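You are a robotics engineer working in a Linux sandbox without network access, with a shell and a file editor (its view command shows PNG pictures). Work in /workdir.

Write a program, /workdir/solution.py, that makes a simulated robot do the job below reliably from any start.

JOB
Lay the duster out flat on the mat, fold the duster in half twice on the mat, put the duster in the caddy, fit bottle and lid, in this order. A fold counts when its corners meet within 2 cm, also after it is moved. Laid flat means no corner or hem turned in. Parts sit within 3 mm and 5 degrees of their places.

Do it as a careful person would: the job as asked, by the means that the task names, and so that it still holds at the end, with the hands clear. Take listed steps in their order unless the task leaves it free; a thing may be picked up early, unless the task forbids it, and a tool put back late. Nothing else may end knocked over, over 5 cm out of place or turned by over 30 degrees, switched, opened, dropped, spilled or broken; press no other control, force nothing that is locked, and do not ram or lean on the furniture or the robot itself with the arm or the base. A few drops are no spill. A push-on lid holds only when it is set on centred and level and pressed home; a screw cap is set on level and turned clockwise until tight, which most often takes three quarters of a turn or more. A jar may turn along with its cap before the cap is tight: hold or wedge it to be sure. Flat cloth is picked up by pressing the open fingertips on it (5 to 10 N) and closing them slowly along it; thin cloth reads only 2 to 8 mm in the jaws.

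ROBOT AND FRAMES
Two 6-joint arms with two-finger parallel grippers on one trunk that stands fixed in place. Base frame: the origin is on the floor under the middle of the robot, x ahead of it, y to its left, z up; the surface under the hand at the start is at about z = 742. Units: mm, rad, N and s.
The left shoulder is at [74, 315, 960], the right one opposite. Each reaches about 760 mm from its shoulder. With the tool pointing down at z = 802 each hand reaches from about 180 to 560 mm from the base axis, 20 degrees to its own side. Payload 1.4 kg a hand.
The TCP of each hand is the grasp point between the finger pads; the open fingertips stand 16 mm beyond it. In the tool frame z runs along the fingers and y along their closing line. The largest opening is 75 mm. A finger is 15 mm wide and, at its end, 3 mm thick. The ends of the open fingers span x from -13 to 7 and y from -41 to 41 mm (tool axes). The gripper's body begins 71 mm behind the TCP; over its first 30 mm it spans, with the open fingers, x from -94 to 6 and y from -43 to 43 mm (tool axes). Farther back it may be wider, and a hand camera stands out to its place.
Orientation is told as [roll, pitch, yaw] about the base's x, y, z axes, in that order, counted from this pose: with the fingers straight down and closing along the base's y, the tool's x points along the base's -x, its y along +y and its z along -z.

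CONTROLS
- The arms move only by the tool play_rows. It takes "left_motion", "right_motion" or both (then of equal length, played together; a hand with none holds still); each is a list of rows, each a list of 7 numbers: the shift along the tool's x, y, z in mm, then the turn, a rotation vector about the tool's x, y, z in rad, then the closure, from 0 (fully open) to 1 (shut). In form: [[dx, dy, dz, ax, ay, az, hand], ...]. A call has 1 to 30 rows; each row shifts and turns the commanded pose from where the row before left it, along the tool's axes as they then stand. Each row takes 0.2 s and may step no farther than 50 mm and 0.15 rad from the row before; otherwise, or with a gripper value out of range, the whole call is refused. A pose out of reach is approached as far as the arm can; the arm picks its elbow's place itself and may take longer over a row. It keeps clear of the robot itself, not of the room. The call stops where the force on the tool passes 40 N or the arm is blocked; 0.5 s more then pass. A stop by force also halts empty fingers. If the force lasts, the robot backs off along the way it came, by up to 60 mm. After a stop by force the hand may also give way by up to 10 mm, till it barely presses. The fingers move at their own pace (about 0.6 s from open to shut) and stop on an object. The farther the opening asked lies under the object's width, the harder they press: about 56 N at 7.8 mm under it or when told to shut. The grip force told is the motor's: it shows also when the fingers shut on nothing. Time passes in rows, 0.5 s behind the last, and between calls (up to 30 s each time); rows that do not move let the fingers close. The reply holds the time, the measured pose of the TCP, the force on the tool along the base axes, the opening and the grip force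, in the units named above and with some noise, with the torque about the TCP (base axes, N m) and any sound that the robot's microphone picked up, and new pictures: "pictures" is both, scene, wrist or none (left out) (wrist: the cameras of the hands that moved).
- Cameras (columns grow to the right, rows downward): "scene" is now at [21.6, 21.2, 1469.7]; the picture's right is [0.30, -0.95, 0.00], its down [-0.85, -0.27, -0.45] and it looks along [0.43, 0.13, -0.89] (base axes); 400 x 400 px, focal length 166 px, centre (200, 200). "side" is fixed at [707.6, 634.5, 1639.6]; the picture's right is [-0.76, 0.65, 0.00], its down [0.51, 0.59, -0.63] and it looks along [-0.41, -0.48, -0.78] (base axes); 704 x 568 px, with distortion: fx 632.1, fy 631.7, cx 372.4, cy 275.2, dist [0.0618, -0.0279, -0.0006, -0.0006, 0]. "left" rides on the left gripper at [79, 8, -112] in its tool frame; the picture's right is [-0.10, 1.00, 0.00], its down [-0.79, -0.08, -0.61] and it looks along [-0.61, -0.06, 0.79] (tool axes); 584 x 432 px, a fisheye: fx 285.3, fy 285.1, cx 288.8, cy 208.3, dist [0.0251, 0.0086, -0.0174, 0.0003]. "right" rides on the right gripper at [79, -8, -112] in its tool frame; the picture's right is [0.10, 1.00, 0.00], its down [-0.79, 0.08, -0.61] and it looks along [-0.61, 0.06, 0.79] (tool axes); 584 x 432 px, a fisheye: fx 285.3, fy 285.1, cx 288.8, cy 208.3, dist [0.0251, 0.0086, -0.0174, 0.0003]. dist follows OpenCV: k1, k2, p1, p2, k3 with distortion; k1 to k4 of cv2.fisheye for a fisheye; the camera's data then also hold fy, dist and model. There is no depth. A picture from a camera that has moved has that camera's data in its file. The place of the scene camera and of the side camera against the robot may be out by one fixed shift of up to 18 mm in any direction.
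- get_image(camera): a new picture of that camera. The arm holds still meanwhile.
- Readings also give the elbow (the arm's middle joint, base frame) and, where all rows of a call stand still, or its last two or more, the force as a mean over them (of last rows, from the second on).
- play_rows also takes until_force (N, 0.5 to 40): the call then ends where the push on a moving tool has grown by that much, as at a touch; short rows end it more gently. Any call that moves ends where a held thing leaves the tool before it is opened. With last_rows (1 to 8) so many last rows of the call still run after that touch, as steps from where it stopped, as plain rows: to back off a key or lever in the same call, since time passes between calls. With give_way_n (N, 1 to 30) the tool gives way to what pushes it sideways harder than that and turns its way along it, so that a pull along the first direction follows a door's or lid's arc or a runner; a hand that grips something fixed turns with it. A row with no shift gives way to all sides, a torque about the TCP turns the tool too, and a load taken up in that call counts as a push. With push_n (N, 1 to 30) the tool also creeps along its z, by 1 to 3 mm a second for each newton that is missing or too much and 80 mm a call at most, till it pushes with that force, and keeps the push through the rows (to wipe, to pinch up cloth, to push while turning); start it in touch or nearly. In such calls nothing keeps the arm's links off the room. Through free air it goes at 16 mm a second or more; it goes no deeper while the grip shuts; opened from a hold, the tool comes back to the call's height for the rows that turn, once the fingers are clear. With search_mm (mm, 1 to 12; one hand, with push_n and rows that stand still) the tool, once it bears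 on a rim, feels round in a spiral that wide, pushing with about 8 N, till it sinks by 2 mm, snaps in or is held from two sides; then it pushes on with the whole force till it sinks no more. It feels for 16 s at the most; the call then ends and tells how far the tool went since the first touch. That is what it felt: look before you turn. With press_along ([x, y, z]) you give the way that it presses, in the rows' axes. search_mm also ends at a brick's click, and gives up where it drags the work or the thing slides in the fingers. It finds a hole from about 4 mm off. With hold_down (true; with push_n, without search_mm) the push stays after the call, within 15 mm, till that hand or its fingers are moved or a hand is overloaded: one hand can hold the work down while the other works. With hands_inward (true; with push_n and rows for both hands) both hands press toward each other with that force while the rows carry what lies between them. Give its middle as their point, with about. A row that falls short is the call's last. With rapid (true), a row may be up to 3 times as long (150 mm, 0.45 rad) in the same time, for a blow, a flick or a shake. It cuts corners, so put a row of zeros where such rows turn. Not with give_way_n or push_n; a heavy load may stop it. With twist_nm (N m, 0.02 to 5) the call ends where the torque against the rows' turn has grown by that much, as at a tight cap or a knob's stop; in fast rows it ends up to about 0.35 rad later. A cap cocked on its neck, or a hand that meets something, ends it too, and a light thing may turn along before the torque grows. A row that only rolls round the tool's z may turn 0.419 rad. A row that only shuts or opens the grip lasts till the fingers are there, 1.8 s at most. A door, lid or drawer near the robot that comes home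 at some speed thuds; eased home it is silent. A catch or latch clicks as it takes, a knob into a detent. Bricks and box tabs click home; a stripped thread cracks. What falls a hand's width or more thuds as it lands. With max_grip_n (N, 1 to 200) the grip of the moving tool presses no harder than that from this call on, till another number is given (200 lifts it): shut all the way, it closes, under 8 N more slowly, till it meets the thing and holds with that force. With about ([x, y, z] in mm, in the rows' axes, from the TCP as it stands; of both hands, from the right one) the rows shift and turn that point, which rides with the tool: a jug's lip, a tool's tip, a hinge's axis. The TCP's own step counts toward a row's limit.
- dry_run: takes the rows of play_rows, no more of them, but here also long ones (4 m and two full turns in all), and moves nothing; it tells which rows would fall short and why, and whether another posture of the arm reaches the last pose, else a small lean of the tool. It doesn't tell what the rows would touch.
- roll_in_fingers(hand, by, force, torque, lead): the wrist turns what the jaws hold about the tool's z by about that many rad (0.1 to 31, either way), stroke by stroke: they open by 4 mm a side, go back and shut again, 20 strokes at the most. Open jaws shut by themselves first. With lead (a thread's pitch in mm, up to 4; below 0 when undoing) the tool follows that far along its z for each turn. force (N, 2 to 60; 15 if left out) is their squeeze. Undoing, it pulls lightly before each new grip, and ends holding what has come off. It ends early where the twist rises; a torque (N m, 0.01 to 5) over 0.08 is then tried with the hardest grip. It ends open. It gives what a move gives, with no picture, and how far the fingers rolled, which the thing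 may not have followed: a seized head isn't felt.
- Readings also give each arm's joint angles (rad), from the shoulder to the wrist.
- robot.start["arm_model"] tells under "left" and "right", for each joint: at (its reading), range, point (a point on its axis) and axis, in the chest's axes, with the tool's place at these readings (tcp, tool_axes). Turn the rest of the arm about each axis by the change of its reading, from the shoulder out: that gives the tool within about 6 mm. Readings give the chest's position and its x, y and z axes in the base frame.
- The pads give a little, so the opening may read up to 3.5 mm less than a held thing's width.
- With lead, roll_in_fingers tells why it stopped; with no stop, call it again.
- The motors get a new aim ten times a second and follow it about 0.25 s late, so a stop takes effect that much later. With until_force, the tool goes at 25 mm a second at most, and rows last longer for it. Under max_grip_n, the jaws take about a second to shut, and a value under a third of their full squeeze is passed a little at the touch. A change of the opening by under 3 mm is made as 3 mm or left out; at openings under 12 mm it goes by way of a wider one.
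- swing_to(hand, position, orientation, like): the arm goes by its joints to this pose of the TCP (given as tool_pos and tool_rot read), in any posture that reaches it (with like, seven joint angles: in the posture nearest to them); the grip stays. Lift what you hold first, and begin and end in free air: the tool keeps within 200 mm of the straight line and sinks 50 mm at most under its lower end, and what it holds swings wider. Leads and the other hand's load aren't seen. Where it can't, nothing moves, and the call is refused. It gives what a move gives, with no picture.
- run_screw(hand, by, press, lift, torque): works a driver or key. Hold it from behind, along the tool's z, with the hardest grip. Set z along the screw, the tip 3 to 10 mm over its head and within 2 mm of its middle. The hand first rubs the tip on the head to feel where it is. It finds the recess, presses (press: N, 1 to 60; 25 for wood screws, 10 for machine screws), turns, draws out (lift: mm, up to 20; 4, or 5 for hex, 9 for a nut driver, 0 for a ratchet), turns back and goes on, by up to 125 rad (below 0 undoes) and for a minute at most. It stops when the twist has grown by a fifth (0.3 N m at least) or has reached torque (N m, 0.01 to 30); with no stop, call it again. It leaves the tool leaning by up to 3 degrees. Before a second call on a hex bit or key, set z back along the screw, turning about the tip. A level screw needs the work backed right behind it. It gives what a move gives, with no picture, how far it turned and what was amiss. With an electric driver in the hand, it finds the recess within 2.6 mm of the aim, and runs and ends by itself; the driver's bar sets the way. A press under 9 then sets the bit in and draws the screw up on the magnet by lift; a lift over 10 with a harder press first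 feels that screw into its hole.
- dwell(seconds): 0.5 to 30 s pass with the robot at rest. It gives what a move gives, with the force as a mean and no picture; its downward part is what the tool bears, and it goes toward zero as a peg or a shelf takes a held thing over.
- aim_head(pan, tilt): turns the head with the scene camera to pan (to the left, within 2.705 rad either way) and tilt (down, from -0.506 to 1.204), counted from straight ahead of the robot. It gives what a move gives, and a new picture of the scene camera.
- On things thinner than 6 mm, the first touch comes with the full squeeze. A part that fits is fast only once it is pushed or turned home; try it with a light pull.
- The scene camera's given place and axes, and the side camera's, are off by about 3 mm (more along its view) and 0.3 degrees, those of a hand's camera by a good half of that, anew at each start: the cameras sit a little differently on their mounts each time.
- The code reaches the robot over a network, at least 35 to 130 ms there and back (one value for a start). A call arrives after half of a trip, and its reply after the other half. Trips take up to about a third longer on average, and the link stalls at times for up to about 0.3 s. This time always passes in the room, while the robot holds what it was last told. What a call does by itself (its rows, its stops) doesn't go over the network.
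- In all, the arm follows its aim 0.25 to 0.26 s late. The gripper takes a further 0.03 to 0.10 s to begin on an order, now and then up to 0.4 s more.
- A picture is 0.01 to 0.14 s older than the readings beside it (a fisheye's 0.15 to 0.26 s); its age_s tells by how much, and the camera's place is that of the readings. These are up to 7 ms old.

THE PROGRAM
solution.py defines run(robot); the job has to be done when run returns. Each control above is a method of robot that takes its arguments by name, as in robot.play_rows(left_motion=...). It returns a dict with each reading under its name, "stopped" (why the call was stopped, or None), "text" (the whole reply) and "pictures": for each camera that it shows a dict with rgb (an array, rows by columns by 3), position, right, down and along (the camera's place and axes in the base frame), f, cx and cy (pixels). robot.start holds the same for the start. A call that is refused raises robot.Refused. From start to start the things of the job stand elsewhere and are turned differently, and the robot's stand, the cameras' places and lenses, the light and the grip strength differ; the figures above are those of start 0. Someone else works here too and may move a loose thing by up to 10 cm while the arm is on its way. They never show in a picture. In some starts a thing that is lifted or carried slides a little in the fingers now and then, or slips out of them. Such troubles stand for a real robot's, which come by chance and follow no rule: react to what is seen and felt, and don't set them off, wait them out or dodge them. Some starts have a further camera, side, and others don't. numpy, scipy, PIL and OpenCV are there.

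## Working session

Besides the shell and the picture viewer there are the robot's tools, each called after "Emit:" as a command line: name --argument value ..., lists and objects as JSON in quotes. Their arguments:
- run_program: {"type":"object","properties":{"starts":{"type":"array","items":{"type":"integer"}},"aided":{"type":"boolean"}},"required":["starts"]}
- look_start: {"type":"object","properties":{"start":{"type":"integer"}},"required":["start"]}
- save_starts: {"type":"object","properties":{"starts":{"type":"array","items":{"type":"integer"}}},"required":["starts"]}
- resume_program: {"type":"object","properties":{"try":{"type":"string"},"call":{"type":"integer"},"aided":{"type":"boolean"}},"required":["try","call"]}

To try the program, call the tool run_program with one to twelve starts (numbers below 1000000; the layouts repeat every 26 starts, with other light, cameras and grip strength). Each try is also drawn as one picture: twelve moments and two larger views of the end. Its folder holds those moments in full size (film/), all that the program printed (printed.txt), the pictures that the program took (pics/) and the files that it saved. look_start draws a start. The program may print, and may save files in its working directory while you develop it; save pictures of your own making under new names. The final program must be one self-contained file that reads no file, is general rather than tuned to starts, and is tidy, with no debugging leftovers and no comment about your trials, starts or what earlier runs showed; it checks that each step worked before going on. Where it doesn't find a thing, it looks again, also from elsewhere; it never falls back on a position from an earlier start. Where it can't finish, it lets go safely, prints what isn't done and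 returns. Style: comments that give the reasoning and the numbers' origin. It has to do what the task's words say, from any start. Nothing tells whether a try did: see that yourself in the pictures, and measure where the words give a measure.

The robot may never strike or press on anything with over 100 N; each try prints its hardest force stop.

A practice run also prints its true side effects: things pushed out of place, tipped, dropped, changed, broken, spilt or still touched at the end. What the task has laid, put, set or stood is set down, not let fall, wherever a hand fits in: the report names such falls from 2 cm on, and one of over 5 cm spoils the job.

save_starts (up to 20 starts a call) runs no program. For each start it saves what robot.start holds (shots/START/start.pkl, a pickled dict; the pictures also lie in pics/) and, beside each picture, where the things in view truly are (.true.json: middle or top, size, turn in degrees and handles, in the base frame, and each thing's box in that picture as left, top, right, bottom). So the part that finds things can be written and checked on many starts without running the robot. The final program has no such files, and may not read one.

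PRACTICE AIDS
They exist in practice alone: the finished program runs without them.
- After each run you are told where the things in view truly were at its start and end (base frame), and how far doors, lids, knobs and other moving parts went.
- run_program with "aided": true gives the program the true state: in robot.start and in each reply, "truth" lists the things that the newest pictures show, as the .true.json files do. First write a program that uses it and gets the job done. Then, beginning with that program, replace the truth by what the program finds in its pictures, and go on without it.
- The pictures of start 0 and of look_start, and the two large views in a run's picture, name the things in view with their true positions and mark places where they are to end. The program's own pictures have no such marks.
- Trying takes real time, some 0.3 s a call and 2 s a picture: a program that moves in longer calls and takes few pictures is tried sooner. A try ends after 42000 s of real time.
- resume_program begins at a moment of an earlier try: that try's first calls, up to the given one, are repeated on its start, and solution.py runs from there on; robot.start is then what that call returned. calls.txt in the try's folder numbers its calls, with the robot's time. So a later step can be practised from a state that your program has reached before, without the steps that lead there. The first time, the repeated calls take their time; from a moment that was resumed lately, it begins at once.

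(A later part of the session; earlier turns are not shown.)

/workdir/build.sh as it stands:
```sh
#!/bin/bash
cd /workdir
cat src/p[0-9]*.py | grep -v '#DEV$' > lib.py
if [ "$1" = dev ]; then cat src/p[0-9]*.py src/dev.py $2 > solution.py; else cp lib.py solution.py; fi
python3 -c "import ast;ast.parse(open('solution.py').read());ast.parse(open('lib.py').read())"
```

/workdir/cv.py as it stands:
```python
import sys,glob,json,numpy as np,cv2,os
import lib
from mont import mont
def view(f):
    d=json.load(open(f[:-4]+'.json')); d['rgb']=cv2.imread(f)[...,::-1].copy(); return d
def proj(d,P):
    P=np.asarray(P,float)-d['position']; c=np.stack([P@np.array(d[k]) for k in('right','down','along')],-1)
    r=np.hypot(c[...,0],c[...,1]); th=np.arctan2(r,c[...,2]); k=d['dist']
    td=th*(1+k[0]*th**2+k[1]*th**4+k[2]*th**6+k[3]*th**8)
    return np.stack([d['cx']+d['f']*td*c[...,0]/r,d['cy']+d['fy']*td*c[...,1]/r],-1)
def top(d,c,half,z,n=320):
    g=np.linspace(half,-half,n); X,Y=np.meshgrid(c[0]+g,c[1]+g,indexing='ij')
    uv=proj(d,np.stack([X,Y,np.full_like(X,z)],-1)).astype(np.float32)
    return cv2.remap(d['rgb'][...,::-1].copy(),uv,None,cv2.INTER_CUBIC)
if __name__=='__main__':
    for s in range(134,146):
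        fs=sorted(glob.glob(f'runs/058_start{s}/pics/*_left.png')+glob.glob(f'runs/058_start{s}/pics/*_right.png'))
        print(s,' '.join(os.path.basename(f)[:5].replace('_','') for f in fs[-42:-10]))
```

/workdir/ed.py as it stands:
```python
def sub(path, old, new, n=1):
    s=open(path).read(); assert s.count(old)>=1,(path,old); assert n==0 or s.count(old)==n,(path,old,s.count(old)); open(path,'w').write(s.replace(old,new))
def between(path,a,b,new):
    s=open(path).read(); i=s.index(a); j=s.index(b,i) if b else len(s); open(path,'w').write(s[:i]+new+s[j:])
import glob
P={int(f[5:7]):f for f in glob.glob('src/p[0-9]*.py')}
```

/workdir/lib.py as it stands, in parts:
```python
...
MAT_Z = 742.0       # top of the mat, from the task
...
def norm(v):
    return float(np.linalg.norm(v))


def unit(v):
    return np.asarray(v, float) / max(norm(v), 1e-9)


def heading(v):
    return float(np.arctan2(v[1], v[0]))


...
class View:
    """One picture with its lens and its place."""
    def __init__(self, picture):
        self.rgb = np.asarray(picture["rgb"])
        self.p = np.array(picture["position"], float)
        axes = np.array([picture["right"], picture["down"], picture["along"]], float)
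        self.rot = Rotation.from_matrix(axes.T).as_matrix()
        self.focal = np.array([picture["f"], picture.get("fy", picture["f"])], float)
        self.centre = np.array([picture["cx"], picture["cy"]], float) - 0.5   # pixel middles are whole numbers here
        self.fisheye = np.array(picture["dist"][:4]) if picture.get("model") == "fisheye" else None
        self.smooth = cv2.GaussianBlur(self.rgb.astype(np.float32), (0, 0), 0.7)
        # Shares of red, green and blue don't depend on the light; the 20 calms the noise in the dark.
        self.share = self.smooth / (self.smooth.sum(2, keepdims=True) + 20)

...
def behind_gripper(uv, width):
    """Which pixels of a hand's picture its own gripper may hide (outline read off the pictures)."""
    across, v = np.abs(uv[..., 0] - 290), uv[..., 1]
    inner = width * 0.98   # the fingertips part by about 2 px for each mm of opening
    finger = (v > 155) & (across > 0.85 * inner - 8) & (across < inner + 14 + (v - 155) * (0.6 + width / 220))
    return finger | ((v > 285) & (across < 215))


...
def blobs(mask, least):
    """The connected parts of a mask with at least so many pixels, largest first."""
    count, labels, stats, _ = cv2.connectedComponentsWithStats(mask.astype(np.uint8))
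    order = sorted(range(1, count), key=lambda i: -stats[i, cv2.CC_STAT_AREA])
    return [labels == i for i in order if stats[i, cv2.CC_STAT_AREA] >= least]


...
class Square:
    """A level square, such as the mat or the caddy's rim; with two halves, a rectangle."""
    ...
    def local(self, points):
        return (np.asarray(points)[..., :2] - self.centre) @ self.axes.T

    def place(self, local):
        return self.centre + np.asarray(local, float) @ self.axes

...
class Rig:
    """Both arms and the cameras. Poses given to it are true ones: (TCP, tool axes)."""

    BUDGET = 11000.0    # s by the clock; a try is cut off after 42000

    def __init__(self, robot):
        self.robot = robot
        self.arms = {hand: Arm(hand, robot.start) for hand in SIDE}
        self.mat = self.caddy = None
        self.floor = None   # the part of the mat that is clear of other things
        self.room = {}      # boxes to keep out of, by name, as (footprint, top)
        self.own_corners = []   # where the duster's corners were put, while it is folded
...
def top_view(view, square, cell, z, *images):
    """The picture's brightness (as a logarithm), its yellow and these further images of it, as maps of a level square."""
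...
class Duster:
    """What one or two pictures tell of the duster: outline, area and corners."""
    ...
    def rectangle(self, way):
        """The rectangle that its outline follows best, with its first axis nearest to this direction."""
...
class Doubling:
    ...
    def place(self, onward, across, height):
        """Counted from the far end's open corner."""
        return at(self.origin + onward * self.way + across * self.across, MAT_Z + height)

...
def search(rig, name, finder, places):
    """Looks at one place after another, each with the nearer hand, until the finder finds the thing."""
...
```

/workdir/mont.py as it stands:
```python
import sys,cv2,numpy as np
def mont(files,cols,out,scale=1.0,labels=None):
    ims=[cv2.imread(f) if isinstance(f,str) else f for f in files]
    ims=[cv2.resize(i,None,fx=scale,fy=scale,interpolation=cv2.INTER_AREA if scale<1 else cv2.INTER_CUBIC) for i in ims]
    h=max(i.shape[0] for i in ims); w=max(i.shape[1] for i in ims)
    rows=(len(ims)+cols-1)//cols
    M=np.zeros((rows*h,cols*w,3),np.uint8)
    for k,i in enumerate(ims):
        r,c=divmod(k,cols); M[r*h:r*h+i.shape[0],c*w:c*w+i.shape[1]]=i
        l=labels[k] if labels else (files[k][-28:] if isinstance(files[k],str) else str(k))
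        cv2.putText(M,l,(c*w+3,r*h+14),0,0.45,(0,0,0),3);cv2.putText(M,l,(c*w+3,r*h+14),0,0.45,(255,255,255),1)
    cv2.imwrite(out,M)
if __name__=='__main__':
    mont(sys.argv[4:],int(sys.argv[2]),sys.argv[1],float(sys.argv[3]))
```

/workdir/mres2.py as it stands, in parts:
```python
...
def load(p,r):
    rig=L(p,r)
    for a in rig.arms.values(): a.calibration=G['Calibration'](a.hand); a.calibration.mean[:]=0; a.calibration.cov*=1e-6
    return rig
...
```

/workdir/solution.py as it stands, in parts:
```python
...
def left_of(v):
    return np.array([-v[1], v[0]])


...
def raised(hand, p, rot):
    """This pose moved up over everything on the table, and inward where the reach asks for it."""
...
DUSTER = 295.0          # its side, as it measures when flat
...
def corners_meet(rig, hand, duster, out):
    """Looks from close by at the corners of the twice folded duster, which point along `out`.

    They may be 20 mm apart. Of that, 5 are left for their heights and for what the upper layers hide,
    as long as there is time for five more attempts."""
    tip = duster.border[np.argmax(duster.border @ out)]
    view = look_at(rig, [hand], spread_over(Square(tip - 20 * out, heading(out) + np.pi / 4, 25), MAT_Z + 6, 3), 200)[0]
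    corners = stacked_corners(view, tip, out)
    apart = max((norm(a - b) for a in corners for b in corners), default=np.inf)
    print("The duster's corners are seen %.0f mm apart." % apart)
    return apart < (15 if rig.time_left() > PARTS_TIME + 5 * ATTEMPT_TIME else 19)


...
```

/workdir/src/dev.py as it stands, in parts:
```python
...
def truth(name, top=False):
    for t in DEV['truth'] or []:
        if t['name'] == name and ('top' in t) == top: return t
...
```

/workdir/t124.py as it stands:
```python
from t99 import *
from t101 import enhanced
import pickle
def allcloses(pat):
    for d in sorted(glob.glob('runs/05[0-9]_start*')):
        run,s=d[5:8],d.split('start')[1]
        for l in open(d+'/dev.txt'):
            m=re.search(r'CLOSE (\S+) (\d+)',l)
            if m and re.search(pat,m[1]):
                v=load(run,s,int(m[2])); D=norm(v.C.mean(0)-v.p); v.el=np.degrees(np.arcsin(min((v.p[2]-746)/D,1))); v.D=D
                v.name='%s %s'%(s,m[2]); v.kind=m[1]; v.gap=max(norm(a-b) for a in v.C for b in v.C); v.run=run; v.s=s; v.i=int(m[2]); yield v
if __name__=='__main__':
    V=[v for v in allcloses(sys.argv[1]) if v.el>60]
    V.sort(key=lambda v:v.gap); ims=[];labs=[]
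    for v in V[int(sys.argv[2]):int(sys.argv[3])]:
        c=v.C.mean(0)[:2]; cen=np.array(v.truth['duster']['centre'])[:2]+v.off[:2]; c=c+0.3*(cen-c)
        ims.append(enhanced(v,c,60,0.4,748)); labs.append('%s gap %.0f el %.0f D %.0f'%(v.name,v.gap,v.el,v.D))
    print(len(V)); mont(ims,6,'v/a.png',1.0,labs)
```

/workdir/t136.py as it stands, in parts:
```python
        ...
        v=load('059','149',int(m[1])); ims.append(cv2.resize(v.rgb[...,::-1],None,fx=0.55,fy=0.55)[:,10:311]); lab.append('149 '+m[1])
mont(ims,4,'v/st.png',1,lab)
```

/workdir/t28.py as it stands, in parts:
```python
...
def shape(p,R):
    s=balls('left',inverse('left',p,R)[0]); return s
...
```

Emit:
run_program --starts '[158,159,160,161,162,163,164,165,166,167,168,169]'

```text
start 158: the program ran to its end; ended at 1672 s after 754 calls; force stops 0; side effects: none; picture: runs/060_start158/film.png
truly, at the start (base frame, mm): duster middle [542.0, 91.0, 765.0], its own corners [[535.0, 91.0, 743.0], [545.0, -9.0, 750.0], [521.0, 119.0, 774.0], [565.0, 200.0, 744.0]], 22% lying open; mat top [480.0, 100.0, 742.0], turned -90.0 degrees; caddy top [440.0, -245.0, 744.0], turned -90.0 degrees; polish bottle middle [553.0, 457.0, 792.0], turned -142.0 degrees; caddy lid middle [397.0, 516.0, 760.0], turned -178.0 degrees; caddy middle [464.0, -245.0, 767.0], turned -90.0 degrees
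truly, at the end (base frame, mm): duster middle [434.0, -243.0, 750.0], its own corners [[348.0, -206.0, 745.0], [345.0, -214.0, 745.0], [346.0, -213.0, 754.0], [366.0, -164.0, 745.0]], 27% lying open; mat top [480.0, 100.0, 742.0], turned -90.0 degrees; caddy top [439.0, -245.0, 744.0], turned -90.0 degrees; polish bottle middle [565.0, -244.0, 796.0], turned 125.0 degrees; caddy lid middle [438.0, -244.0, 807.0], turned 90.0 degrees; caddy middle [463.0, -245.0, 767.0], turned -90.0 degrees
The duster's corners are seen 14 mm apart.
The duster's corners are seen 26 mm apart.
The duster's corners are seen 54 mm apart.
All steps are done, but the duster's corners may be more than 2 cm apart.

start 159: the program ran to its end; ended at 1444 s after 656 calls; force stops 0; side effects: none; picture: runs/060_start159/film.png
truly, at the start (base frame, mm): duster middle [386.0, -31.0, 763.0], its own corners [[382.0, -41.0, 743.0], [383.0, -110.0, 750.0], [350.0, 10.0, 779.0], [417.0, 42.0, 743.0]], 21% lying open; mat top [380.0, -50.0, 742.0], turned -90.0 degrees; caddy top [340.0, -395.0, 744.0], turned -90.0 degrees; polish bottle middle [560.0, 243.0, 792.0], turned -115.0 degrees; caddy lid middle [325.0, 324.0, 760.0], turned -91.0 degrees; caddy middle [364.0, -395.0, 767.0], turned -90.0 degrees
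truly, at the end (base frame, mm): duster middle [346.0, -401.0, 751.0], its own corners [[270.0, -346.0, 751.0], [269.0, -348.0, 745.0], [282.0, -331.0, 752.0], [302.0, -316.0, 745.0]], 27% lying open; mat top [380.0, -50.0, 742.0], turned -90.0 degrees; caddy top [340.0, -395.0, 744.0], turned -90.0 degrees; polish bottle middle [466.0, -394.0, 796.0], turned -149.0 degrees; caddy lid middle [340.0, -394.0, 807.0], turned -180.0 degrees; caddy middle [364.0, -395.0, 767.0], turned -90.0 degrees
The duster's corners are seen 20 mm apart.
All steps are done, but the duster's corners may be more than 2 cm apart.

start 160: the program ran to its end; ended at 904 s after 427 calls; force stops 0; side effects: none; picture: runs/060_start160/film.png
truly, at the start (base frame, mm): duster middle [530.0, -29.0, 764.0], its own corners [[512.0, -37.0, 746.0], [493.0, -127.0, 743.0], [572.0, 23.0, 767.0], [587.0, 59.0, 743.0]], 25% lying open; mat top [430.0, 0.0, 742.0], turned -90.0 degrees; caddy top [390.0, -345.0, 744.0], turned -90.0 degrees; polish bottle middle [546.0, 307.0, 792.0], turned -159.0 degrees; caddy lid middle [359.0, 375.0, 760.0], turned -109.0 degrees; caddy middle [414.0, -345.0, 767.0], turned -90.0 degrees
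truly, at the end (base frame, mm): duster middle [386.0, -329.0, 751.0], its own corners [[317.0, -259.0, 751.0], [324.0, -259.0, 747.0], [311.0, -262.0, 745.0], [313.0, -264.0, 747.0]], 25% lying open; mat top [430.0, 0.0, 742.0], turned -90.0 degrees; caddy top [389.0, -345.0, 744.0], turned -90.0 degrees; polish bottle middle [515.0, -346.0, 796.0], turned 143.0 degrees; caddy lid middle [390.0, -345.0, 807.0], turned 180.0 degrees; caddy middle [414.0, -345.0, 767.0], turned -90.0 degrees
while handling the duster: the first fold is not neat
The duster's corners are seen 0 mm apart.
The duster's corners are seen 8 mm apart.
The job is done.

start 161: the program ran to its end; ended at 1380 s after 630 calls; force stops 0; side effects: none; picture: runs/060_start161/film.png
truly, at the start (base frame, mm): duster middle [405.0, 96.0, 761.0], its own corners [[407.0, 100.0, 743.0], [412.0, 8.0, 743.0], [405.0, 139.0, 763.0], [465.0, 178.0, 744.0]], 21% lying open; mat top [380.0, 150.0, 742.0], turned -90.0 degrees; caddy top [340.0, -195.0, 744.0], turned -90.0 degrees; polish bottle middle [290.0, 602.0, 792.0], turned 86.0 degrees; caddy lid middle [307.0, 418.0, 761.0], turned 178.0 degrees; caddy middle [364.0, -195.0, 767.0], turned -90.0 degrees
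truly, at the end (base frame, mm): duster middle [339.0, -199.0, 750.0], its own corners [[265.0, -137.0, 746.0], [267.0, -141.0, 749.0], [268.0, -140.0, 752.0], [279.0, -117.0, 749.0]], 27% lying open; mat top [380.0, 150.0, 742.0], turned -90.0 degrees; caddy top [340.0, -194.0, 744.0], turned -90.0 degrees; polish bottle middle [466.0, -193.0, 796.0], turned -53.0 degrees; caddy lid middle [341.0, -194.0, 807.0], turned 90.0 degrees; caddy middle [364.0, -194.0, 767.0], turned -90.0 degrees
The duster's corners are seen 28 mm apart.
All steps are done, but the duster's corners may be more than 2 cm apart.

start 162: the program ran to its end; ended at 1223 s after 565 calls; force stops 0; side effects: none; picture: runs/060_start162/film.png
truly, at the start (base frame, mm): duster middle [467.0, 32.0, 763.0], its own corners [[451.0, 24.0, 746.0], [493.0, -43.0, 761.0], [436.0, 91.0, 767.0], [462.0, 144.0, 744.0]], 20% lying open; mat top [480.0, 50.0, 742.0], turned -90.0 degrees; caddy top [440.0, -295.0, 744.0], turned -90.0 degrees; polish bottle middle [507.0, 321.0, 792.0], turned 44.0 degrees; caddy lid middle [517.0, 499.0, 760.0], turned 166.0 degrees; caddy middle [464.0, -295.0, 767.0], turned -90.0 degrees
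truly, at the end (base frame, mm): duster middle [438.0, -281.0, 749.0], its own corners [[366.0, -208.0, 745.0], [369.0, -209.0, 750.0], [374.0, -206.0, 754.0], [376.0, -207.0, 745.0]], 26% lying open; mat top [480.0, 50.0, 742.0], turned -90.0 degrees; caddy top [440.0, -295.0, 744.0], turned -90.0 degrees; polish bottle middle [566.0, -295.0, 796.0], turned 10.0 degrees; caddy lid middle [439.0, -295.0, 807.0], turned 90.0 degrees; caddy middle [464.0, -295.0, 767.0], turned -90.0 degrees
while handling the duster: the first fold is not neat
The duster's corners are seen 11 mm apart.
The duster's corners are seen 8 mm apart.
while fitting the lid: the jaws missed the lid
The job is done.

start 163: the program ran to its end; ended at 600 s after 288 calls; force stops 0; side effects: none; picture: runs/060_start163/film.png
truly, at the start (base frame, mm): duster middle [399.0, 76.0, 761.0], its own corners [[392.0, 62.0, 743.0], [414.0, -21.0, 746.0], [360.0, 146.0, 772.0], [415.0, 189.0, 743.0]], 25% lying open; mat top [380.0, 100.0, 742.0], turned -90.0 degrees; caddy top [340.0, -245.0, 744.0], turned -90.0 degrees; polish bottle middle [583.0, 398.0, 792.0], turned 11.0 degrees; caddy lid middle [336.0, 450.0, 760.0], turned 46.0 degrees; caddy middle [364.0, -245.0, 767.0], turned -90.0 degrees
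truly, at the end (base frame, mm): duster middle [338.0, -245.0, 749.0], its own corners [[274.0, -167.0, 751.0], [287.0, -167.0, 745.0], [279.0, -166.0, 755.0], [273.0, -168.0, 753.0]], 26% lying open; mat top [380.0, 100.0, 742.0], turned -90.0 degrees; caddy top [340.0, -245.0, 744.0], turned -90.0 degrees; polish bottle middle [465.0, -244.0, 796.0], turned -16.0 degrees; caddy lid middle [340.0, -245.0, 807.0], turned 0.0 degrees; caddy middle [364.0, -245.0, 767.0], turned -90.0 degrees
The duster's corners are seen 8 mm apart.
The duster's corners are seen 7 mm apart.
The job is done.

start 164: the program ran to its end; ended at 1379 s after 637 calls; force stops 0; side effects: none; picture: runs/060_start164/film.png
truly, at the start (base frame, mm): duster middle [508.0, 116.0, 766.0], its own corners [[512.0, 105.0, 743.0], [532.0, 33.0, 746.0], [475.0, 153.0, 775.0], [523.0, 207.0, 744.0]], 20% lying open; mat top [430.0, 50.0, 742.0], turned -90.0 degrees; caddy top [390.0, -295.0, 744.0], turned -90.0 degrees; polish bottle middle [706.0, 302.0, 792.0], turned 102.0 degrees; caddy lid middle [423.0, 431.0, 760.0], turned 166.0 degrees; caddy middle [414.0, -295.0, 767.0], turned -90.0 degrees
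truly, at the end (base frame, mm): duster middle [386.0, -283.0, 751.0], its own corners [[314.0, -213.0, 749.0], [324.0, -212.0, 746.0], [316.0, -214.0, 751.0], [311.0, -219.0, 749.0]], 24% lying open; mat top [430.0, 50.0, 742.0], turned -90.0 degrees; caddy top [390.0, -295.0, 744.0], turned -90.0 degrees; polish bottle middle [516.0, -295.0, 796.0], turned 110.0 degrees; caddy lid middle [390.0, -295.0, 807.0], turned 90.0 degrees; caddy middle [414.0, -295.0, 767.0], turned -90.0 degrees
The duster's corners are seen 8 mm apart.
The job is done.

start 165: the program ran to its end; ended at 1832 s after 859 calls; force stops 0; side effects: none; picture: runs/060_start165/film.png
truly, at the start (base frame, mm): duster middle [598.0, 169.0, 762.0], its own corners [[583.0, 161.0, 743.0], [610.0, 75.0, 747.0], [609.0, 235.0, 768.0], [617.0, 263.0, 743.0]], 24% lying open; mat top [530.0, 150.0, 742.0], turned -90.0 degrees; caddy top [490.0, -195.0, 744.0], turned -90.0 degrees; polish bottle middle [708.0, 423.0, 792.0], turned 168.0 degrees; caddy lid middle [445.0, 467.0, 761.0], turned -143.0 degrees; caddy middle [514.0, -195.0, 767.0], turned -90.0 degrees
truly, at the end (base frame, mm): duster middle [481.0, -184.0, 751.0], its own corners [[403.0, -124.0, 751.0], [423.0, -112.0, 748.0], [414.0, -116.0, 754.0], [398.0, -131.0, 750.0]], 25% lying open; mat top [530.0, 150.0, 742.0], turned -90.0 degrees; caddy top [479.0, -196.0, 744.0], turned -87.0 degrees; polish bottle middle [605.0, -190.0, 796.0], turned 80.0 degrees; caddy lid middle [480.0, -196.0, 807.0], turned -177.0 degrees; caddy middle [504.0, -195.0, 767.0], turned -87.0 degrees
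The duster's corners are seen 0 mm apart.
The duster's corners are seen 33 mm apart.
while handling the duster: the duster is no longer where it was
The duster's corners are seen 32 mm apart.
All steps are done, but the duster's corners may be more than 2 cm apart.

start 166: the program ran to its end; ended at 1982 s after 928 calls; force stops 0; side effects: none; picture: runs/060_start166/film.png
truly, at the start (base frame, mm): duster middle [447.0, 104.0, 764.0], its own corners [[449.0, 103.0, 744.0], [510.0, 50.0, 743.0], [449.0, 167.0, 769.0], [445.0, 226.0, 743.0]], 20% lying open; mat top [480.0, 100.0, 742.0], turned -90.0 degrees; caddy top [440.0, -245.0, 744.0], turned -90.0 degrees; polish bottle middle [564.0, 494.0, 792.0], turned -88.0 degrees; caddy lid middle [418.0, 580.0, 760.0], turned -96.0 degrees; caddy middle [464.0, -245.0, 767.0], turned -90.0 degrees
truly, at the end (base frame, mm): duster middle [437.0, -235.0, 751.0], its own corners [[365.0, -170.0, 749.0], [374.0, -165.0, 748.0], [368.0, -167.0, 754.0], [362.0, -172.0, 749.0]], 24% lying open; mat top [480.0, 100.0, 742.0], turned -90.0 degrees; caddy top [440.0, -245.0, 744.0], turned -90.0 degrees; polish bottle middle [567.0, -245.0, 796.0], turned 179.0 degrees; caddy lid middle [441.0, -246.0, 807.0], turned 180.0 degrees; caddy middle [465.0, -245.0, 767.0], turned -90.0 degrees
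The duster's corners are seen 0 mm apart.
The duster's corners are seen 43 mm apart.
The duster's corners are seen 8 mm apart.
The job is done.

start 167: the program ran to its end; ended at 1509 s after 706 calls; force stops 1, the hardest at 40 N; side effects: none; picture: runs/060_start167/film.png
truly, at the start (base frame, mm): duster middle [580.0, 109.0, 765.0], its own corners [[586.0, 107.0, 743.0], [646.0, 44.0, 743.0], [573.0, 174.0, 753.0], [574.0, 213.0, 744.0]], 23% lying open; mat top [530.0, 100.0, 742.0], turned -90.0 degrees; caddy top [490.0, -245.0, 744.0], turned -90.0 degrees; polish bottle middle [754.0, 393.0, 792.0], turned 179.0 degrees; caddy lid middle [491.0, 443.0, 760.0], turned -14.0 degrees; caddy middle [514.0, -245.0, 767.0], turned -90.0 degrees
truly, at the end (base frame, mm): duster middle [489.0, -237.0, 750.0], its own corners [[432.0, -168.0, 745.0], [408.0, -168.0, 752.0], [415.0, -164.0, 754.0], [439.0, -166.0, 745.0]], 27% lying open; mat top [530.0, 100.0, 742.0], turned -90.0 degrees; caddy top [489.0, -245.0, 744.0], turned -90.0 degrees; polish bottle middle [616.0, -244.0, 796.0], turned 84.0 degrees; caddy lid middle [489.0, -245.0, 807.0], turned 0.0 degrees; caddy middle [514.0, -245.0, 767.0], turned -90.0 degrees
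The duster's corners are seen 14 mm apart.
The duster's corners are seen 21 mm apart.
while handling the duster: stopped in row 8 (right hand): the force on the tool passed its limit at 40 N (the readings are from after the stop); the commanded pose is now the measured one
The duster's corners are seen 8 mm apart.
while fitting the lid: the jaws missed the lid
The job is done.

start 168: the program ran to its end; ended at 1004 s after 439 calls; force stops 0; side effects: none; picture: runs/060_start168/film.png
truly, at the start (base frame, mm): duster middle [474.0, 141.0, 763.0], its own corners [[491.0, 145.0, 743.0], [497.0, 56.0, 753.0], [500.0, 198.0, 761.0], [501.0, 248.0, 743.0]], 24% lying open; mat top [480.0, 150.0, 742.0], turned -90.0 degrees; caddy top [440.0, -195.0, 744.0], turned -90.0 degrees; polish bottle middle [736.0, 417.0, 792.0], turned -101.0 degrees; caddy lid middle [421.0, 558.0, 760.0], turned -118.0 degrees; caddy middle [464.0, -195.0, 767.0], turned -90.0 degrees
truly, at the end (base frame, mm): duster middle [449.0, -189.0, 750.0], its own corners [[384.0, -108.0, 747.0], [410.0, -111.0, 745.0], [405.0, -114.0, 745.0], [376.0, -108.0, 747.0]], 27% lying open; mat top [480.0, 150.0, 742.0], turned -90.0 degrees; caddy top [450.0, -195.0, 744.0], turned -90.0 degrees; polish bottle middle [498.0, -192.0, 782.0], turned 114.0 degrees; caddy lid middle [421.0, 558.0, 760.0], turned -118.0 degrees; caddy middle [475.0, -195.0, 767.0], turned -90.0 degrees
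The duster's corners are seen 15 mm apart.
The duster's corners are seen 7 mm apart.
while fitting the bottle: the bottle is out of reach
while fitting the bottle: the bottle is out of reach
while fitting the bottle: the bottle is out of reach
while fitting the bottle: the bottle is out of reach
while fitting the bottle: the bottle is out of reach
while fitting the bottle: the bottle is out of reach
while fitting the bottle: the bottle is out of reach
while fitting the bottle: the bottle is out of reach
while fitting the bottle: the bottle is out of reach
while fitting the bottle: the bottle is out of reach
while fitting the bottle: the bottle is out of reach
while fitting the bottle: the bottle is out of reach
Stopped: the bottle is not fitted. Not done: fit the bottle; fit the lid.

start 169: the program ran to its end; ended at 2008 s after 918 calls; force stops 0; side effects: none; picture: runs/060_start169/film.png
truly, at the start (base frame, mm): duster middle [488.0, -54.0, 765.0], its own corners [[495.0, -65.0, 743.0], [535.0, -142.0, 750.0], [484.0, -2.0, 782.0], [506.0, 38.0, 743.0]], 24% lying open; mat top [480.0, 0.0, 742.0], turned -90.0 degrees; caddy top [440.0, -345.0, 744.0], turned -90.0 degrees; polish bottle middle [612.0, 278.0, 792.0], turned 95.0 degrees; caddy lid middle [407.0, 299.0, 761.0], turned -157.0 degrees; caddy middle [464.0, -345.0, 767.0], turned -90.0 degrees
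truly, at the end (base frame, mm): duster middle [441.0, -336.0, 752.0], its own corners [[371.0, -267.0, 754.0], [370.0, -267.0, 745.0], [383.0, -265.0, 745.0], [397.0, -263.0, 748.0]], 24% lying open; mat top [480.0, 0.0, 742.0], turned -90.0 degrees; caddy top [439.0, -345.0, 744.0], turned -90.0 degrees; polish bottle middle [566.0, -344.0, 796.0], turned 3.0 degrees; caddy lid middle [439.0, -345.0, 807.0], turned 180.0 degrees; caddy middle [464.0, -345.0, 767.0], turned -90.0 degrees
The duster's corners are seen 2 mm apart.
The job is done.
```

```bash
cd /workdir; sed -i 's/BUDGET = 11000.0 /BUDGET = 39000.0 /' src/p03_arm.py; ./build.sh; grep -n "BUDGET =" solution.py
cat > t137.py <<'EOF'
from cv import view, mont
from lib import *
import glob,os
T={167:(490,-245),168:(440,-195),169:(440,-345),159:(340,-395),160:(390,-345),162:(440,-295),163:(340,-245),164:(390,-295),166:(440,-245)}
ims=[];lab=[];K={}
for s,cad in T.items():
    best=None
    for f in sorted(glob.glob(f'runs/060_start{s}/pics/*_right.png'))[::-1]:
        import json; d=json.load(open(f[:-4]+'.json')); p=np.array(d['position'])
        if norm(p[:2]-(np.array(cad)+(-65,65)))<60 and p[2]<985 and d['along'][2]<-0.5:
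            nxt=int(os.path.basename(f)[:3])
            if os.path.exists(f'runs/060_start{s}/pics/{nxt-2:03d}_right.png') and any(os.path.exists(f'runs/060_start{s}/pics/{nxt+k:03d}_left.png') for k in (2,3,4,5)): best=f; break
    if best is None: print(s,'none'); continue
    K[s]=best
    v=View(view(best)); r,c=v.rgb.shape[:2]
    out=unit(np.array([-1.,1])); sq=Square(np.array(cad,float),0,140); cloth=top_view(v,sq,1,744)[1]; b=sq.place(np.argwhere(blobs(cloth,500)[0])-140); tip=b[np.argmax(b@out)]
    square = Square(tip - 70 * out, heading(-out) - np.pi / 4, 70)
    light,cl=top_view(v,square,0.5,MAT_Z+6)[:2]
    e=np.clip(150+(light-np.median(light[cl]))*380,0,255); im=cv2.cvtColor(cv2.resize(e.astype(np.uint8),None,fx=1.3,fy=1.3),cv2.COLOR_GRAY2BGR)
    im[...,0]=np.where(cv2.resize(cl.astype(np.uint8),im.shape[1::-1])>0,im[...,0]*0.4,im[...,0])
    ims.append(im); lab.append('%d %s'%(s,os.path.basename(best)[:3]))
print(K); mont(ims,3,'v/st.png',1,lab)
fs=sorted(glob.glob('runs/060_start168/pics/*_left.png')+glob.glob('runs/060_start168/pics/*_right.png')); i=fs.index(K[168]) if 168 in K else len(fs)-30
mont(fs[i+1:i+17],4,'v/b168.png',0.55)
EOF
timeout 60 python3 t137.py
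```

```text
679:    BUDGET = 39000.0    # s by the clock; a try is cut off after 42000
{167: 'runs/060_start167/pics/658_right.png', 168: 'runs/060_start168/pics/395_right.png', 169: 'runs/060_start169/pics/890_right.png', 159: 'runs/060_start159/pics/614_right.png', 160: 'runs/060_start160/pics/389_right.png', 162: 'runs/060_start162/pics/504_right.png', 163: 'runs/060_start163/pics/231_right.png', 164: 'runs/060_start164/pics/608_right.png', 166: 'runs/060_start166/pics/817_right.png'}
```

View /workdir/v/st.png

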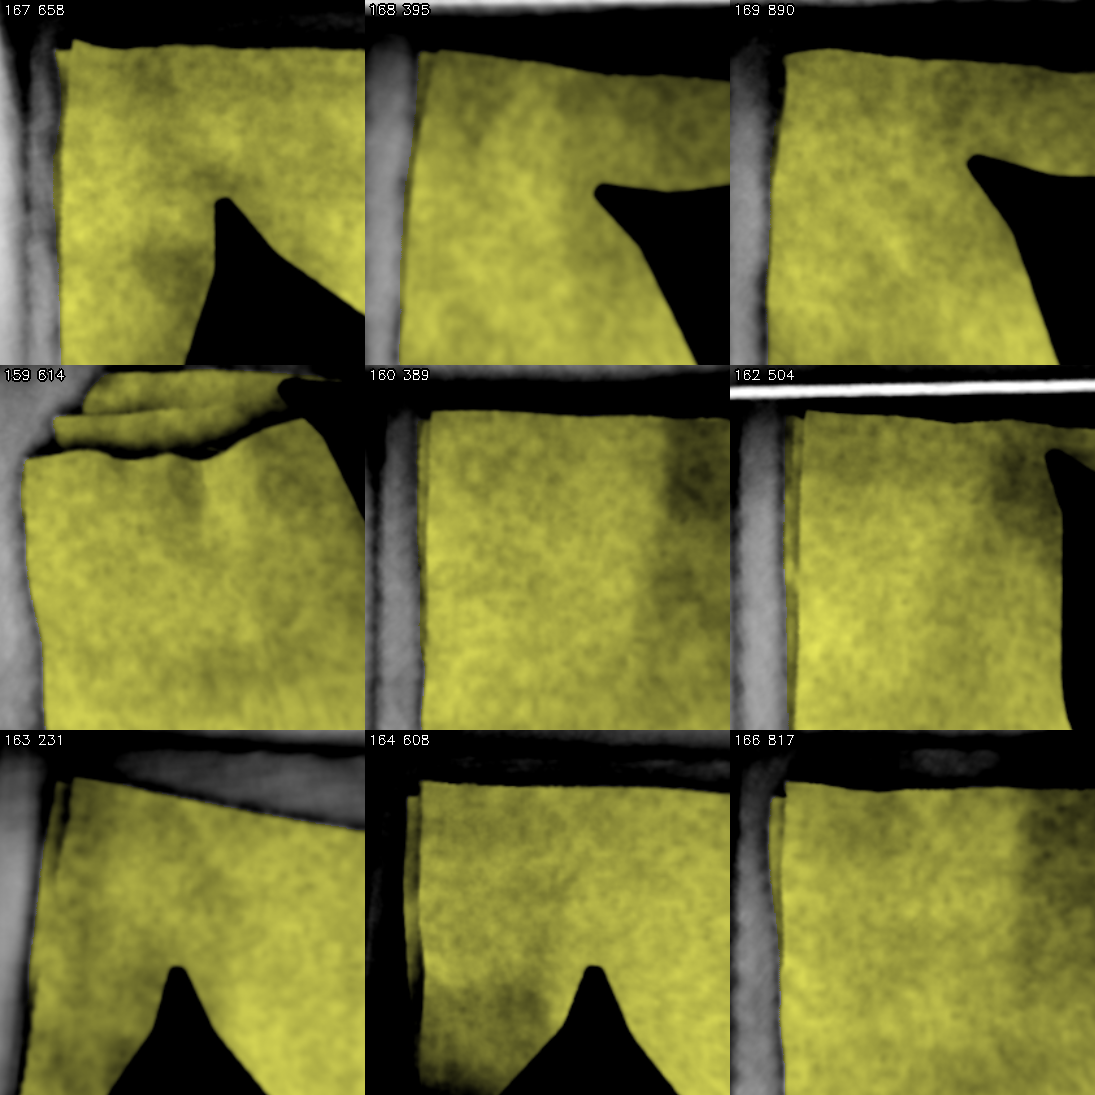

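View /workdir/v/b168.png

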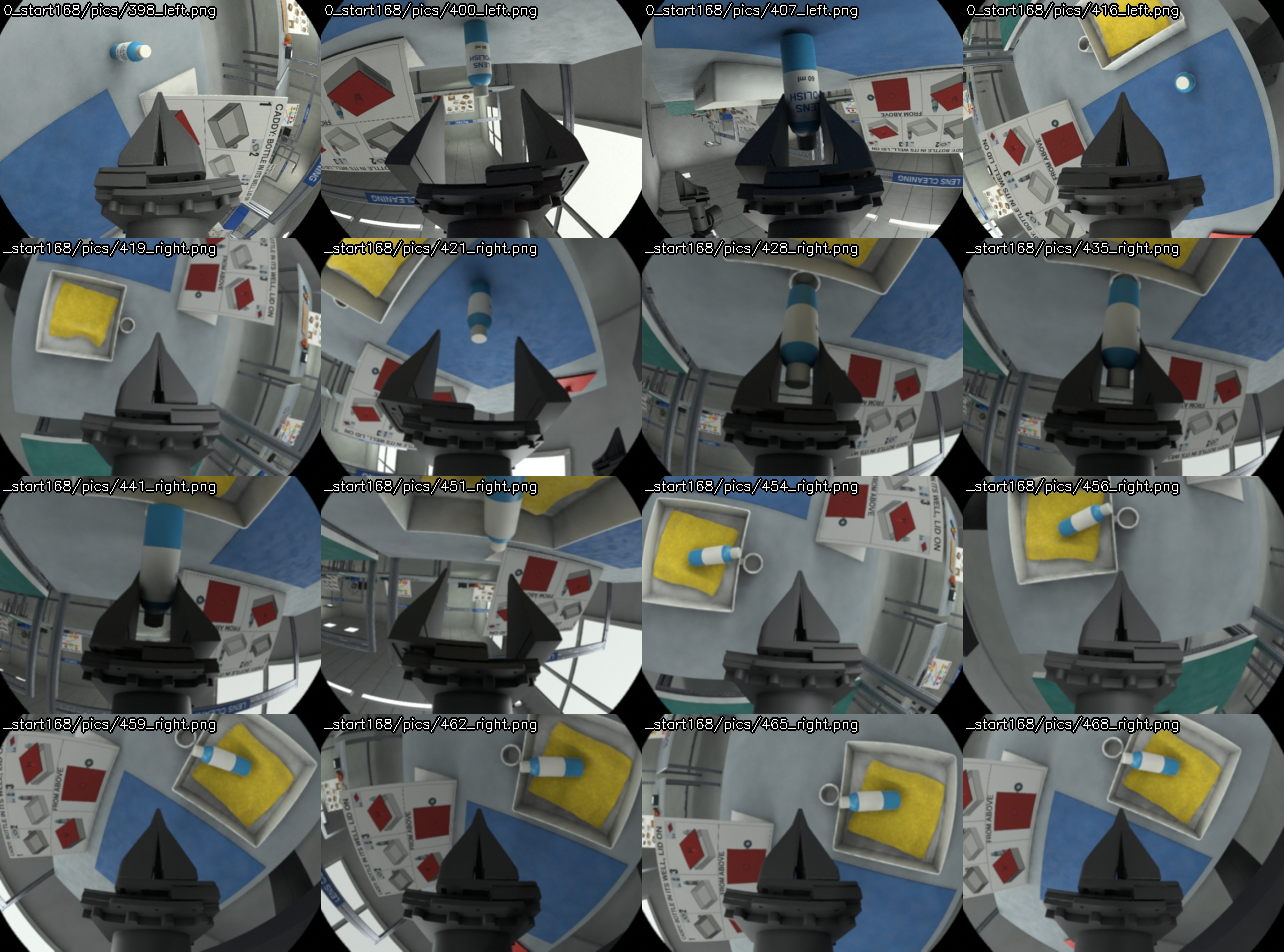

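```bash
cd /workdir; cat > t138.py <<'EOF'
from t124 import *
from lib import *
from cv import view as jview
import lib
def side(D):
    box=D.rectangle(np.array([1.,0])); a,b=box.axes
    t0=D.border[np.argmax(D.border@(b-a))]; t1=D.border[np.argmax(D.border@(b+a))]
    L=box.local(D.border); band=L[(L[:,1]>L[:,1].max()-45)&(L[:,1]<L[:,1].max()-22)]
    return norm(t1-t0), np.median(band[band[:,0]>0,0])-np.median(band[band[:,0]<0,0]), a, t0
R=[]
for d in sorted(glob.glob('runs/05[679]_start*')):
    run,s=d[5:8],d.split('start')[1]
    for l in open(d+'/dev.txt'):
        m=re.search(r'STACK (left|right) (\d+) seen (\S+)',l)
        if not m: continue
        i=int(m[2])
        try:
            vs=[load(run,s,k) for k in ((i-2,i-1) if m[1]=='left' else (i-1,))]; v=vs[-1]
            D=Duster(vs,np.array(v.truth['duster']['centre'])[:2],170); e,w,a,t0=side(D)
        except Exception as x: continue
        x=v.C[:,:2]@a; R.append((m[1],x.max()-x.min(),e,w,float(m[3]),max(norm(p-q) for p in v.C for q in v.C),s))
for r in sorted(R):
    if r[4]<19: print('%s dx %.0f edge %.0f band %.0f seen %.0f gap %.0f %s'%r)
K={167:658,168:395,169:890,160:389,162:504,163:231,164:608,166:817}
T={167:(490,-245),168:(440,-195),169:(440,-345),160:(390,-345),162:(440,-295),163:(340,-245),164:(390,-295),166:(440,-245)}
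for s,k in K.items():
    v=lib.View(jview(f'runs/060_start{s}/pics/{k-2:03d}_right.png')); r,c=v.rgb.shape[:2]
    v.covered=behind_gripper(np.stack(np.meshgrid(np.arange(c),np.arange(r)),-1),0.0)
    print(s,'edge %.0f band %.0f'%side(Duster([v],np.array(T[s],float),170))[:2])
EOF
timeout 100 python3 t138.py
```

```text
left dx 5 edge 148 band 152 seen 6 gap 6 157
left dx 6 edge 145 band 149 seen 11 gap 17 148
left dx 6 edge 144 band 150 seen 9 gap 11 146
left dx 7 edge 146 band 150 seen 8 gap 13 127
left dx 7 edge 148 band 153 seen 5 gap 13 128
left dx 7 edge 141 band 148 seen 9 gap 16 133
left dx 8 edge 151 band 151 seen 9 gap 13 155
left dx 9 edge 149 band 153 seen 8 gap 14 153
left dx 10 edge 152 band 154 seen 10 gap 12 149
left dx 10 edge 145 band 149 seen 4 gap 17 122
left dx 11 edge 147 band 150 seen 10 gap 13 150
left dx 11 edge 150 band 151 seen 15 gap 14 129
left dx 12 edge 145 band 154 seen 16 gap 21 155
left dx 13 edge 143 band 153 seen 0 gap 21 156
left dx 13 edge 149 band 153 seen 2 gap 14 125
left dx 14 edge 143 band 150 seen 1 gap 15 151
left dx 16 edge 146 band 150 seen 12 gap 19 153
left dx 16 edge 144 band 151 seen 18 gap 18 151
left dx 16 edge 153 band 153 seen 16 gap 18 132
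left dx 19 edge 143 band 147 seen 0 gap 24 126
left dx 19 edge 153 band 154 seen 16 gap 22 129
left dx 20 edge 148 band 153 seen 3 gap 20 154
left dx 23 edge 147 band 156 seen 13 gap 24 124
right dx 7 edge 148 band 153 seen 6 gap 10 155
right dx 7 edge 151 band 155 seen 3 gap 9 157
right dx 8 edge 150 band 152 seen 10 gap 15 148
right dx 10 edge 154 band 156 seen 14 gap 16 127
right dx 11 edge 148 band 156 seen 0 gap 17 133
right dx 11 edge 147 band 151 seen 0 gap 14 126
right dx 12 edge 156 band 157 seen 11 gap 14 146
right dx 12 edge 150 band 153 seen 12 gap 15 151
right dx 14 edge 151 band 156 seen 4 gap 18 122
right dx 15 edge 147 band 155 seen 0 gap 21 156
right dx 15 edge 151 band 155 seen 18 gap 17 150
right dx 17 edge 150 band 154 seen 19 gap 20 153
167 edge 164 band 163
168 edge 162 band 160
169 edge 153 band 157
160 edge 151 band 153
162 edge 152 band 153
163 edge 160 band 162
164 edge 155 band 161
166 edge 150 band 158
```

```bash
cd /workdir; cat > pp.py <<'EOF'
from ed import *
sub(P[9], '''    print("The duster's corners are seen %.0f mm apart." % apart)
''', '''    # A top layer that juts out hides the corners under it, but its side is longer by half as much.
    # That of a neat fold is a quarter of the duster, and seems 3 mm more as it lies raised.
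    side = norm(duster.border[np.argmin(duster.border @ left_of(out))] - tip)
    apart = max(apart, 2 * (side - DUSTER / 2 - 3))
    print("The duster's corners are seen %.0f mm apart." % apart)
'''.replace("is a quarter of the duster,", "is half the duster's,"))
EOF
python3 pp.py; ./build.sh; grep -n "^DUSTER\|^def left_of" -A1 solution.py | head -6 | cut -c1-140; grep -n "    def fit(self)" -B42 -A42 solution.py | cut -d- -f2- | cut -c1-165
```

```text
64:def left_of(v):
65-    return np.array([-v[1], v[0]])
--
1295:DUSTER = 295.0          # its side, as it measures when flat
1296-CLOTH_Z = MAT_Z + 2     # where its hems lie
        arm.closure, arm.grip = 0.0, None
        rig.swing({hand: backed(self.grasp, 80)}, still=3)
        seen = part.find_near(rig.look(hand), self.source) or (self.source if unmoved else None)
        if seen is None or norm((seen[0] - self.source[0])[:2]) > 20 or seen[1][:, 2] @ self.source[1][:, 2] < 0.95:
            raise Failed("the %s is no longer where it was" % part.name)
        shift = at(seen[0] - self.source[0], 0)
        grasp, self.source = (self.grasp[0] + shift, self.grasp[1]), (self.source[0] + shift, seen[1])
        rig.follow([{hand: backed(grasp, distance)} for distance in (60, 40, 22, 10, 0)], still=1)
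        rig.settle([hand], within=1.0, tries=2)
        rig.grip({hand: part.width + 10})
        rig.grip({hand: 0}, still=1, max_grip_n=part.squeeze)
        if abs(arm.width - part.width) > 10:
            self.release()
            raise Failed("the jaws missed the %s" % part.name)
        self.hold = Hold(arm.pose(), self.source)
        for name in self.own:
            del rig.room[name]

    def bring(self, p, rot, low):
        """Up, across and down to this height over a place; there a picture shows how the part now sits in the jaws."""
        here, axes = self.hold.part(self.rig.arms[self.hand].goal)
        height = max(self.clear_height(here, p), here[2] + 15 * (self.source[0][2] > MAT_Z + 6), low)
        self.carry((at(here, height), axes, 18), (at(p, height), rot, 35), (at(p, low), rot, 18), still=2)
        view = self.rig.look(self.hand, learn=False)
        self.hold = Hold(view.tool, self.part.in_hand(view, self.hold.part(view.tool)))
        return view

    def release(self):
        rig, hand = self.rig, self.hand
        rig.grip({hand: self.part.width + 8}, still=1, max_grip_n=200)
        self.hold = None
        rig.grip({hand: self.part.width + 28})
        rig.follow([{hand: backed(rig.arms[hand].goal, distance)} for distance in (10, 25, 50, 80)], still=2)

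    def set_down(self, p, rot):
        self.bring(p, rot, p[2] + 18)
        self.carry((p + 8 * UP, rot, 6), still=1)
        self.rig.settle([self.hand], tries=1)
        self.carry((p - 4 * UP, rot, 3), still=1)    # the soft arm takes up the 4 mm
        self.rig.room.update(self.part.boxes(p, rot))
        self.release()

3112:    def fit(self):
        """Fits the part, and tells whether it sits in its place.

        The arm is good to 3 mm and the gap is about 1 mm. So the part goes in tilted and short of
        its place, slides 8 mm (about 1 N on the soft wrist) against the wall at its low side, and is righted."""
        rig, hand, part, arm = self.rig, self.hand, self.part, self.rig.arms[self.hand]
        rot = self.target[1]
        for attempt in range(3):
            view = self.bring(part.seat(rig.caddy)[0], rot, part.rim + part.hover)
            note_caddy(rig, part.caddy_under(view, self.hold.part(view.tool), rig.caddy))
            p, leads = part.seat(rig.caddy)[0], part.leads(rig.caddy)
            lead = at(leads[attempt % len(leads)], 0)
            tilted, mouth = turn(part.tilt * np.cross(UP, lead)) @ rot, at(p, part.rim)
            short, low = mouth - part.shy * lead, -part.dip * UP
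            self.carry((short + 14 * UP, tilted, 15), still=1)
            rig.settle([hand], within=1.0, tries=2)
            self.carry((short + low, tilted, 3), (mouth + 8 * lead + low - UP, tilted, 2),
                       (mouth + 6 * lead + low - 4 * UP, rot, 2), (mouth - 18 * UP, rot, 3), still=2)
            if self.hold.part(arm.pose())[0][2] > part.rim - 5:
                continue
            self.carry((p, rot, 6), (p, rot, 6, -part.press / 2 * UP), (p, rot, 6, -part.press * UP), still=2)
            self.carry((p, rot, 6), still=1)
            # The light caddy may have given way a little.
            note_caddy(rig, Square(rig.caddy.centre + (self.hold.part(arm.pose())[0] - p)[:2], rig.caddy.yaw, RIM_HALF))
            rig.room.update(part.boxes(*part.seat(rig.caddy)))
            self.release()
            return part.is_home(rig.look(hand), rig.caddy) or is_fitted(rig, part)
        self.set_down(*self.source)
        return False


def is_fitted(rig, part):
    views = look_at(rig, ["right"], spread_over(Square(part.seat(rig.caddy)[0], 0, part.radius + 20), 800), 300)
    return part.is_home(views[0], rig.caddy)


def staging(rig, part, pose):
    """A hand's way of standing the part on the mat, at a place from which the right one can fit it.

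    A fallen bottle can be stood up only if its cap points toward the robot; else it is first laid down that way."""
    seat = part.seat(rig.caddy)
    places = [rig.floor.nearest((x, y), min(part.radius, LID_HALF) + 15) for x in range(300, 601, 50) for y in range(-100, 151, 50)]
    others = [box for name, (box, _) in rig.room.items() if name not in part.boxes(*pose)]
```

```bash
cd /workdir; python3 - <<'EOF'
import json,numpy as np
for k in (428,435,441): print(k,np.round(json.load(open(f'runs/060_start168/pics/{k}_right.json'))['position']))
EOF
grep -n "def caddy_under" -A16 solution.py | cut -d- -f2- | cut -c1-165; grep -n "caddy_under(view" -A2 src/p10*.py | cut -c1-200
```

```text
428 [ 459. -222.  949.]
435 [ 461. -223.  952.]
441 [ 448. -222.  930.]
2860:    def caddy_under(view, pose, caddy):
        """The caddy as the picture shows it past the bottle; so bottle and well are measured alike."""
        hidden = view.covered.astype(np.uint8)
        for hull, _ in bottle_bands(view, pose[0], pose[1][:, 2]):
            cv2.fillConvexPoly(hidden, np.round(hull).astype(np.int32), 1)
        view.covered = cv2.dilate(hidden, np.ones((9, 9))) > 0
        lines = CaddyMatch(view)
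        first = max((np.r_[caddy.centre + (a, b), caddy.yaw] for a in range(-8, 9) for b in range(-8, 9)), key=lines)
        place, value = climb(lambda xy: lines(np.r_[xy, caddy.yaw]), first[:2], (0.5, 0.5), 3)
        if value < 0.12:    # a third of what its rims give
            raise Failed("the caddy is no longer where it was")
        return Square(place, caddy.yaw, RIM_HALF)

    @staticmethod
    def is_home(view, caddy):
        """The well hides its foot, so its shoulder tells: over the well, and not as high as if it stood on the rim."""
        foot = Bottle.seat(caddy)[0]
-
2914:    def caddy_under(view, pose, caddy):
        return caddy    # the lid hides it

    @staticmethod
    def is_home(view, caddy):
        """A lip that rests on the rim lifts the lid by 8 mm, or tilts it by 2.4 degrees and lifts it by 4."""
        foot = Lid.seat(caddy)[0]
        lid = lid_near(view, Lid.seat(caddy), (20, 20, 6, 0.04, 0.04, 0.3))
        return lid is not None and norm((lid[0] - foot)[:2]) < 20 and abs(lid[0][2] - foot[2]) < 3.5 and norm(lid[1][:2, 2]) < 0.02


def search(rig, name, finder, places):
    """Looks at one place after another, each with the nearer hand, until the finder finds the thing."""
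    views = []
    for place in places:
        hand = "left" if place.centre[1] > 0 else "right"
        park(rig, [OTHER[hand]])
64:    def caddy_under(view, pose, caddy):
65-        """The caddy as the picture shows it past the bottle; so bottle and well are measured alike."""
66-        hidden = view.covered.astype(np.uint8)
--
121:    def caddy_under(view, pose, caddy):
122-        return caddy    # the lid hides it
123-
--
330:            note_caddy(rig, part.caddy_under(view, self.hold.part(view.tool), rig.caddy))
331-            p, leads = part.seat(rig.caddy)[0], part.leads(rig.caddy)
332-            lead = at(leads[attempt % len(leads)], 0)
```

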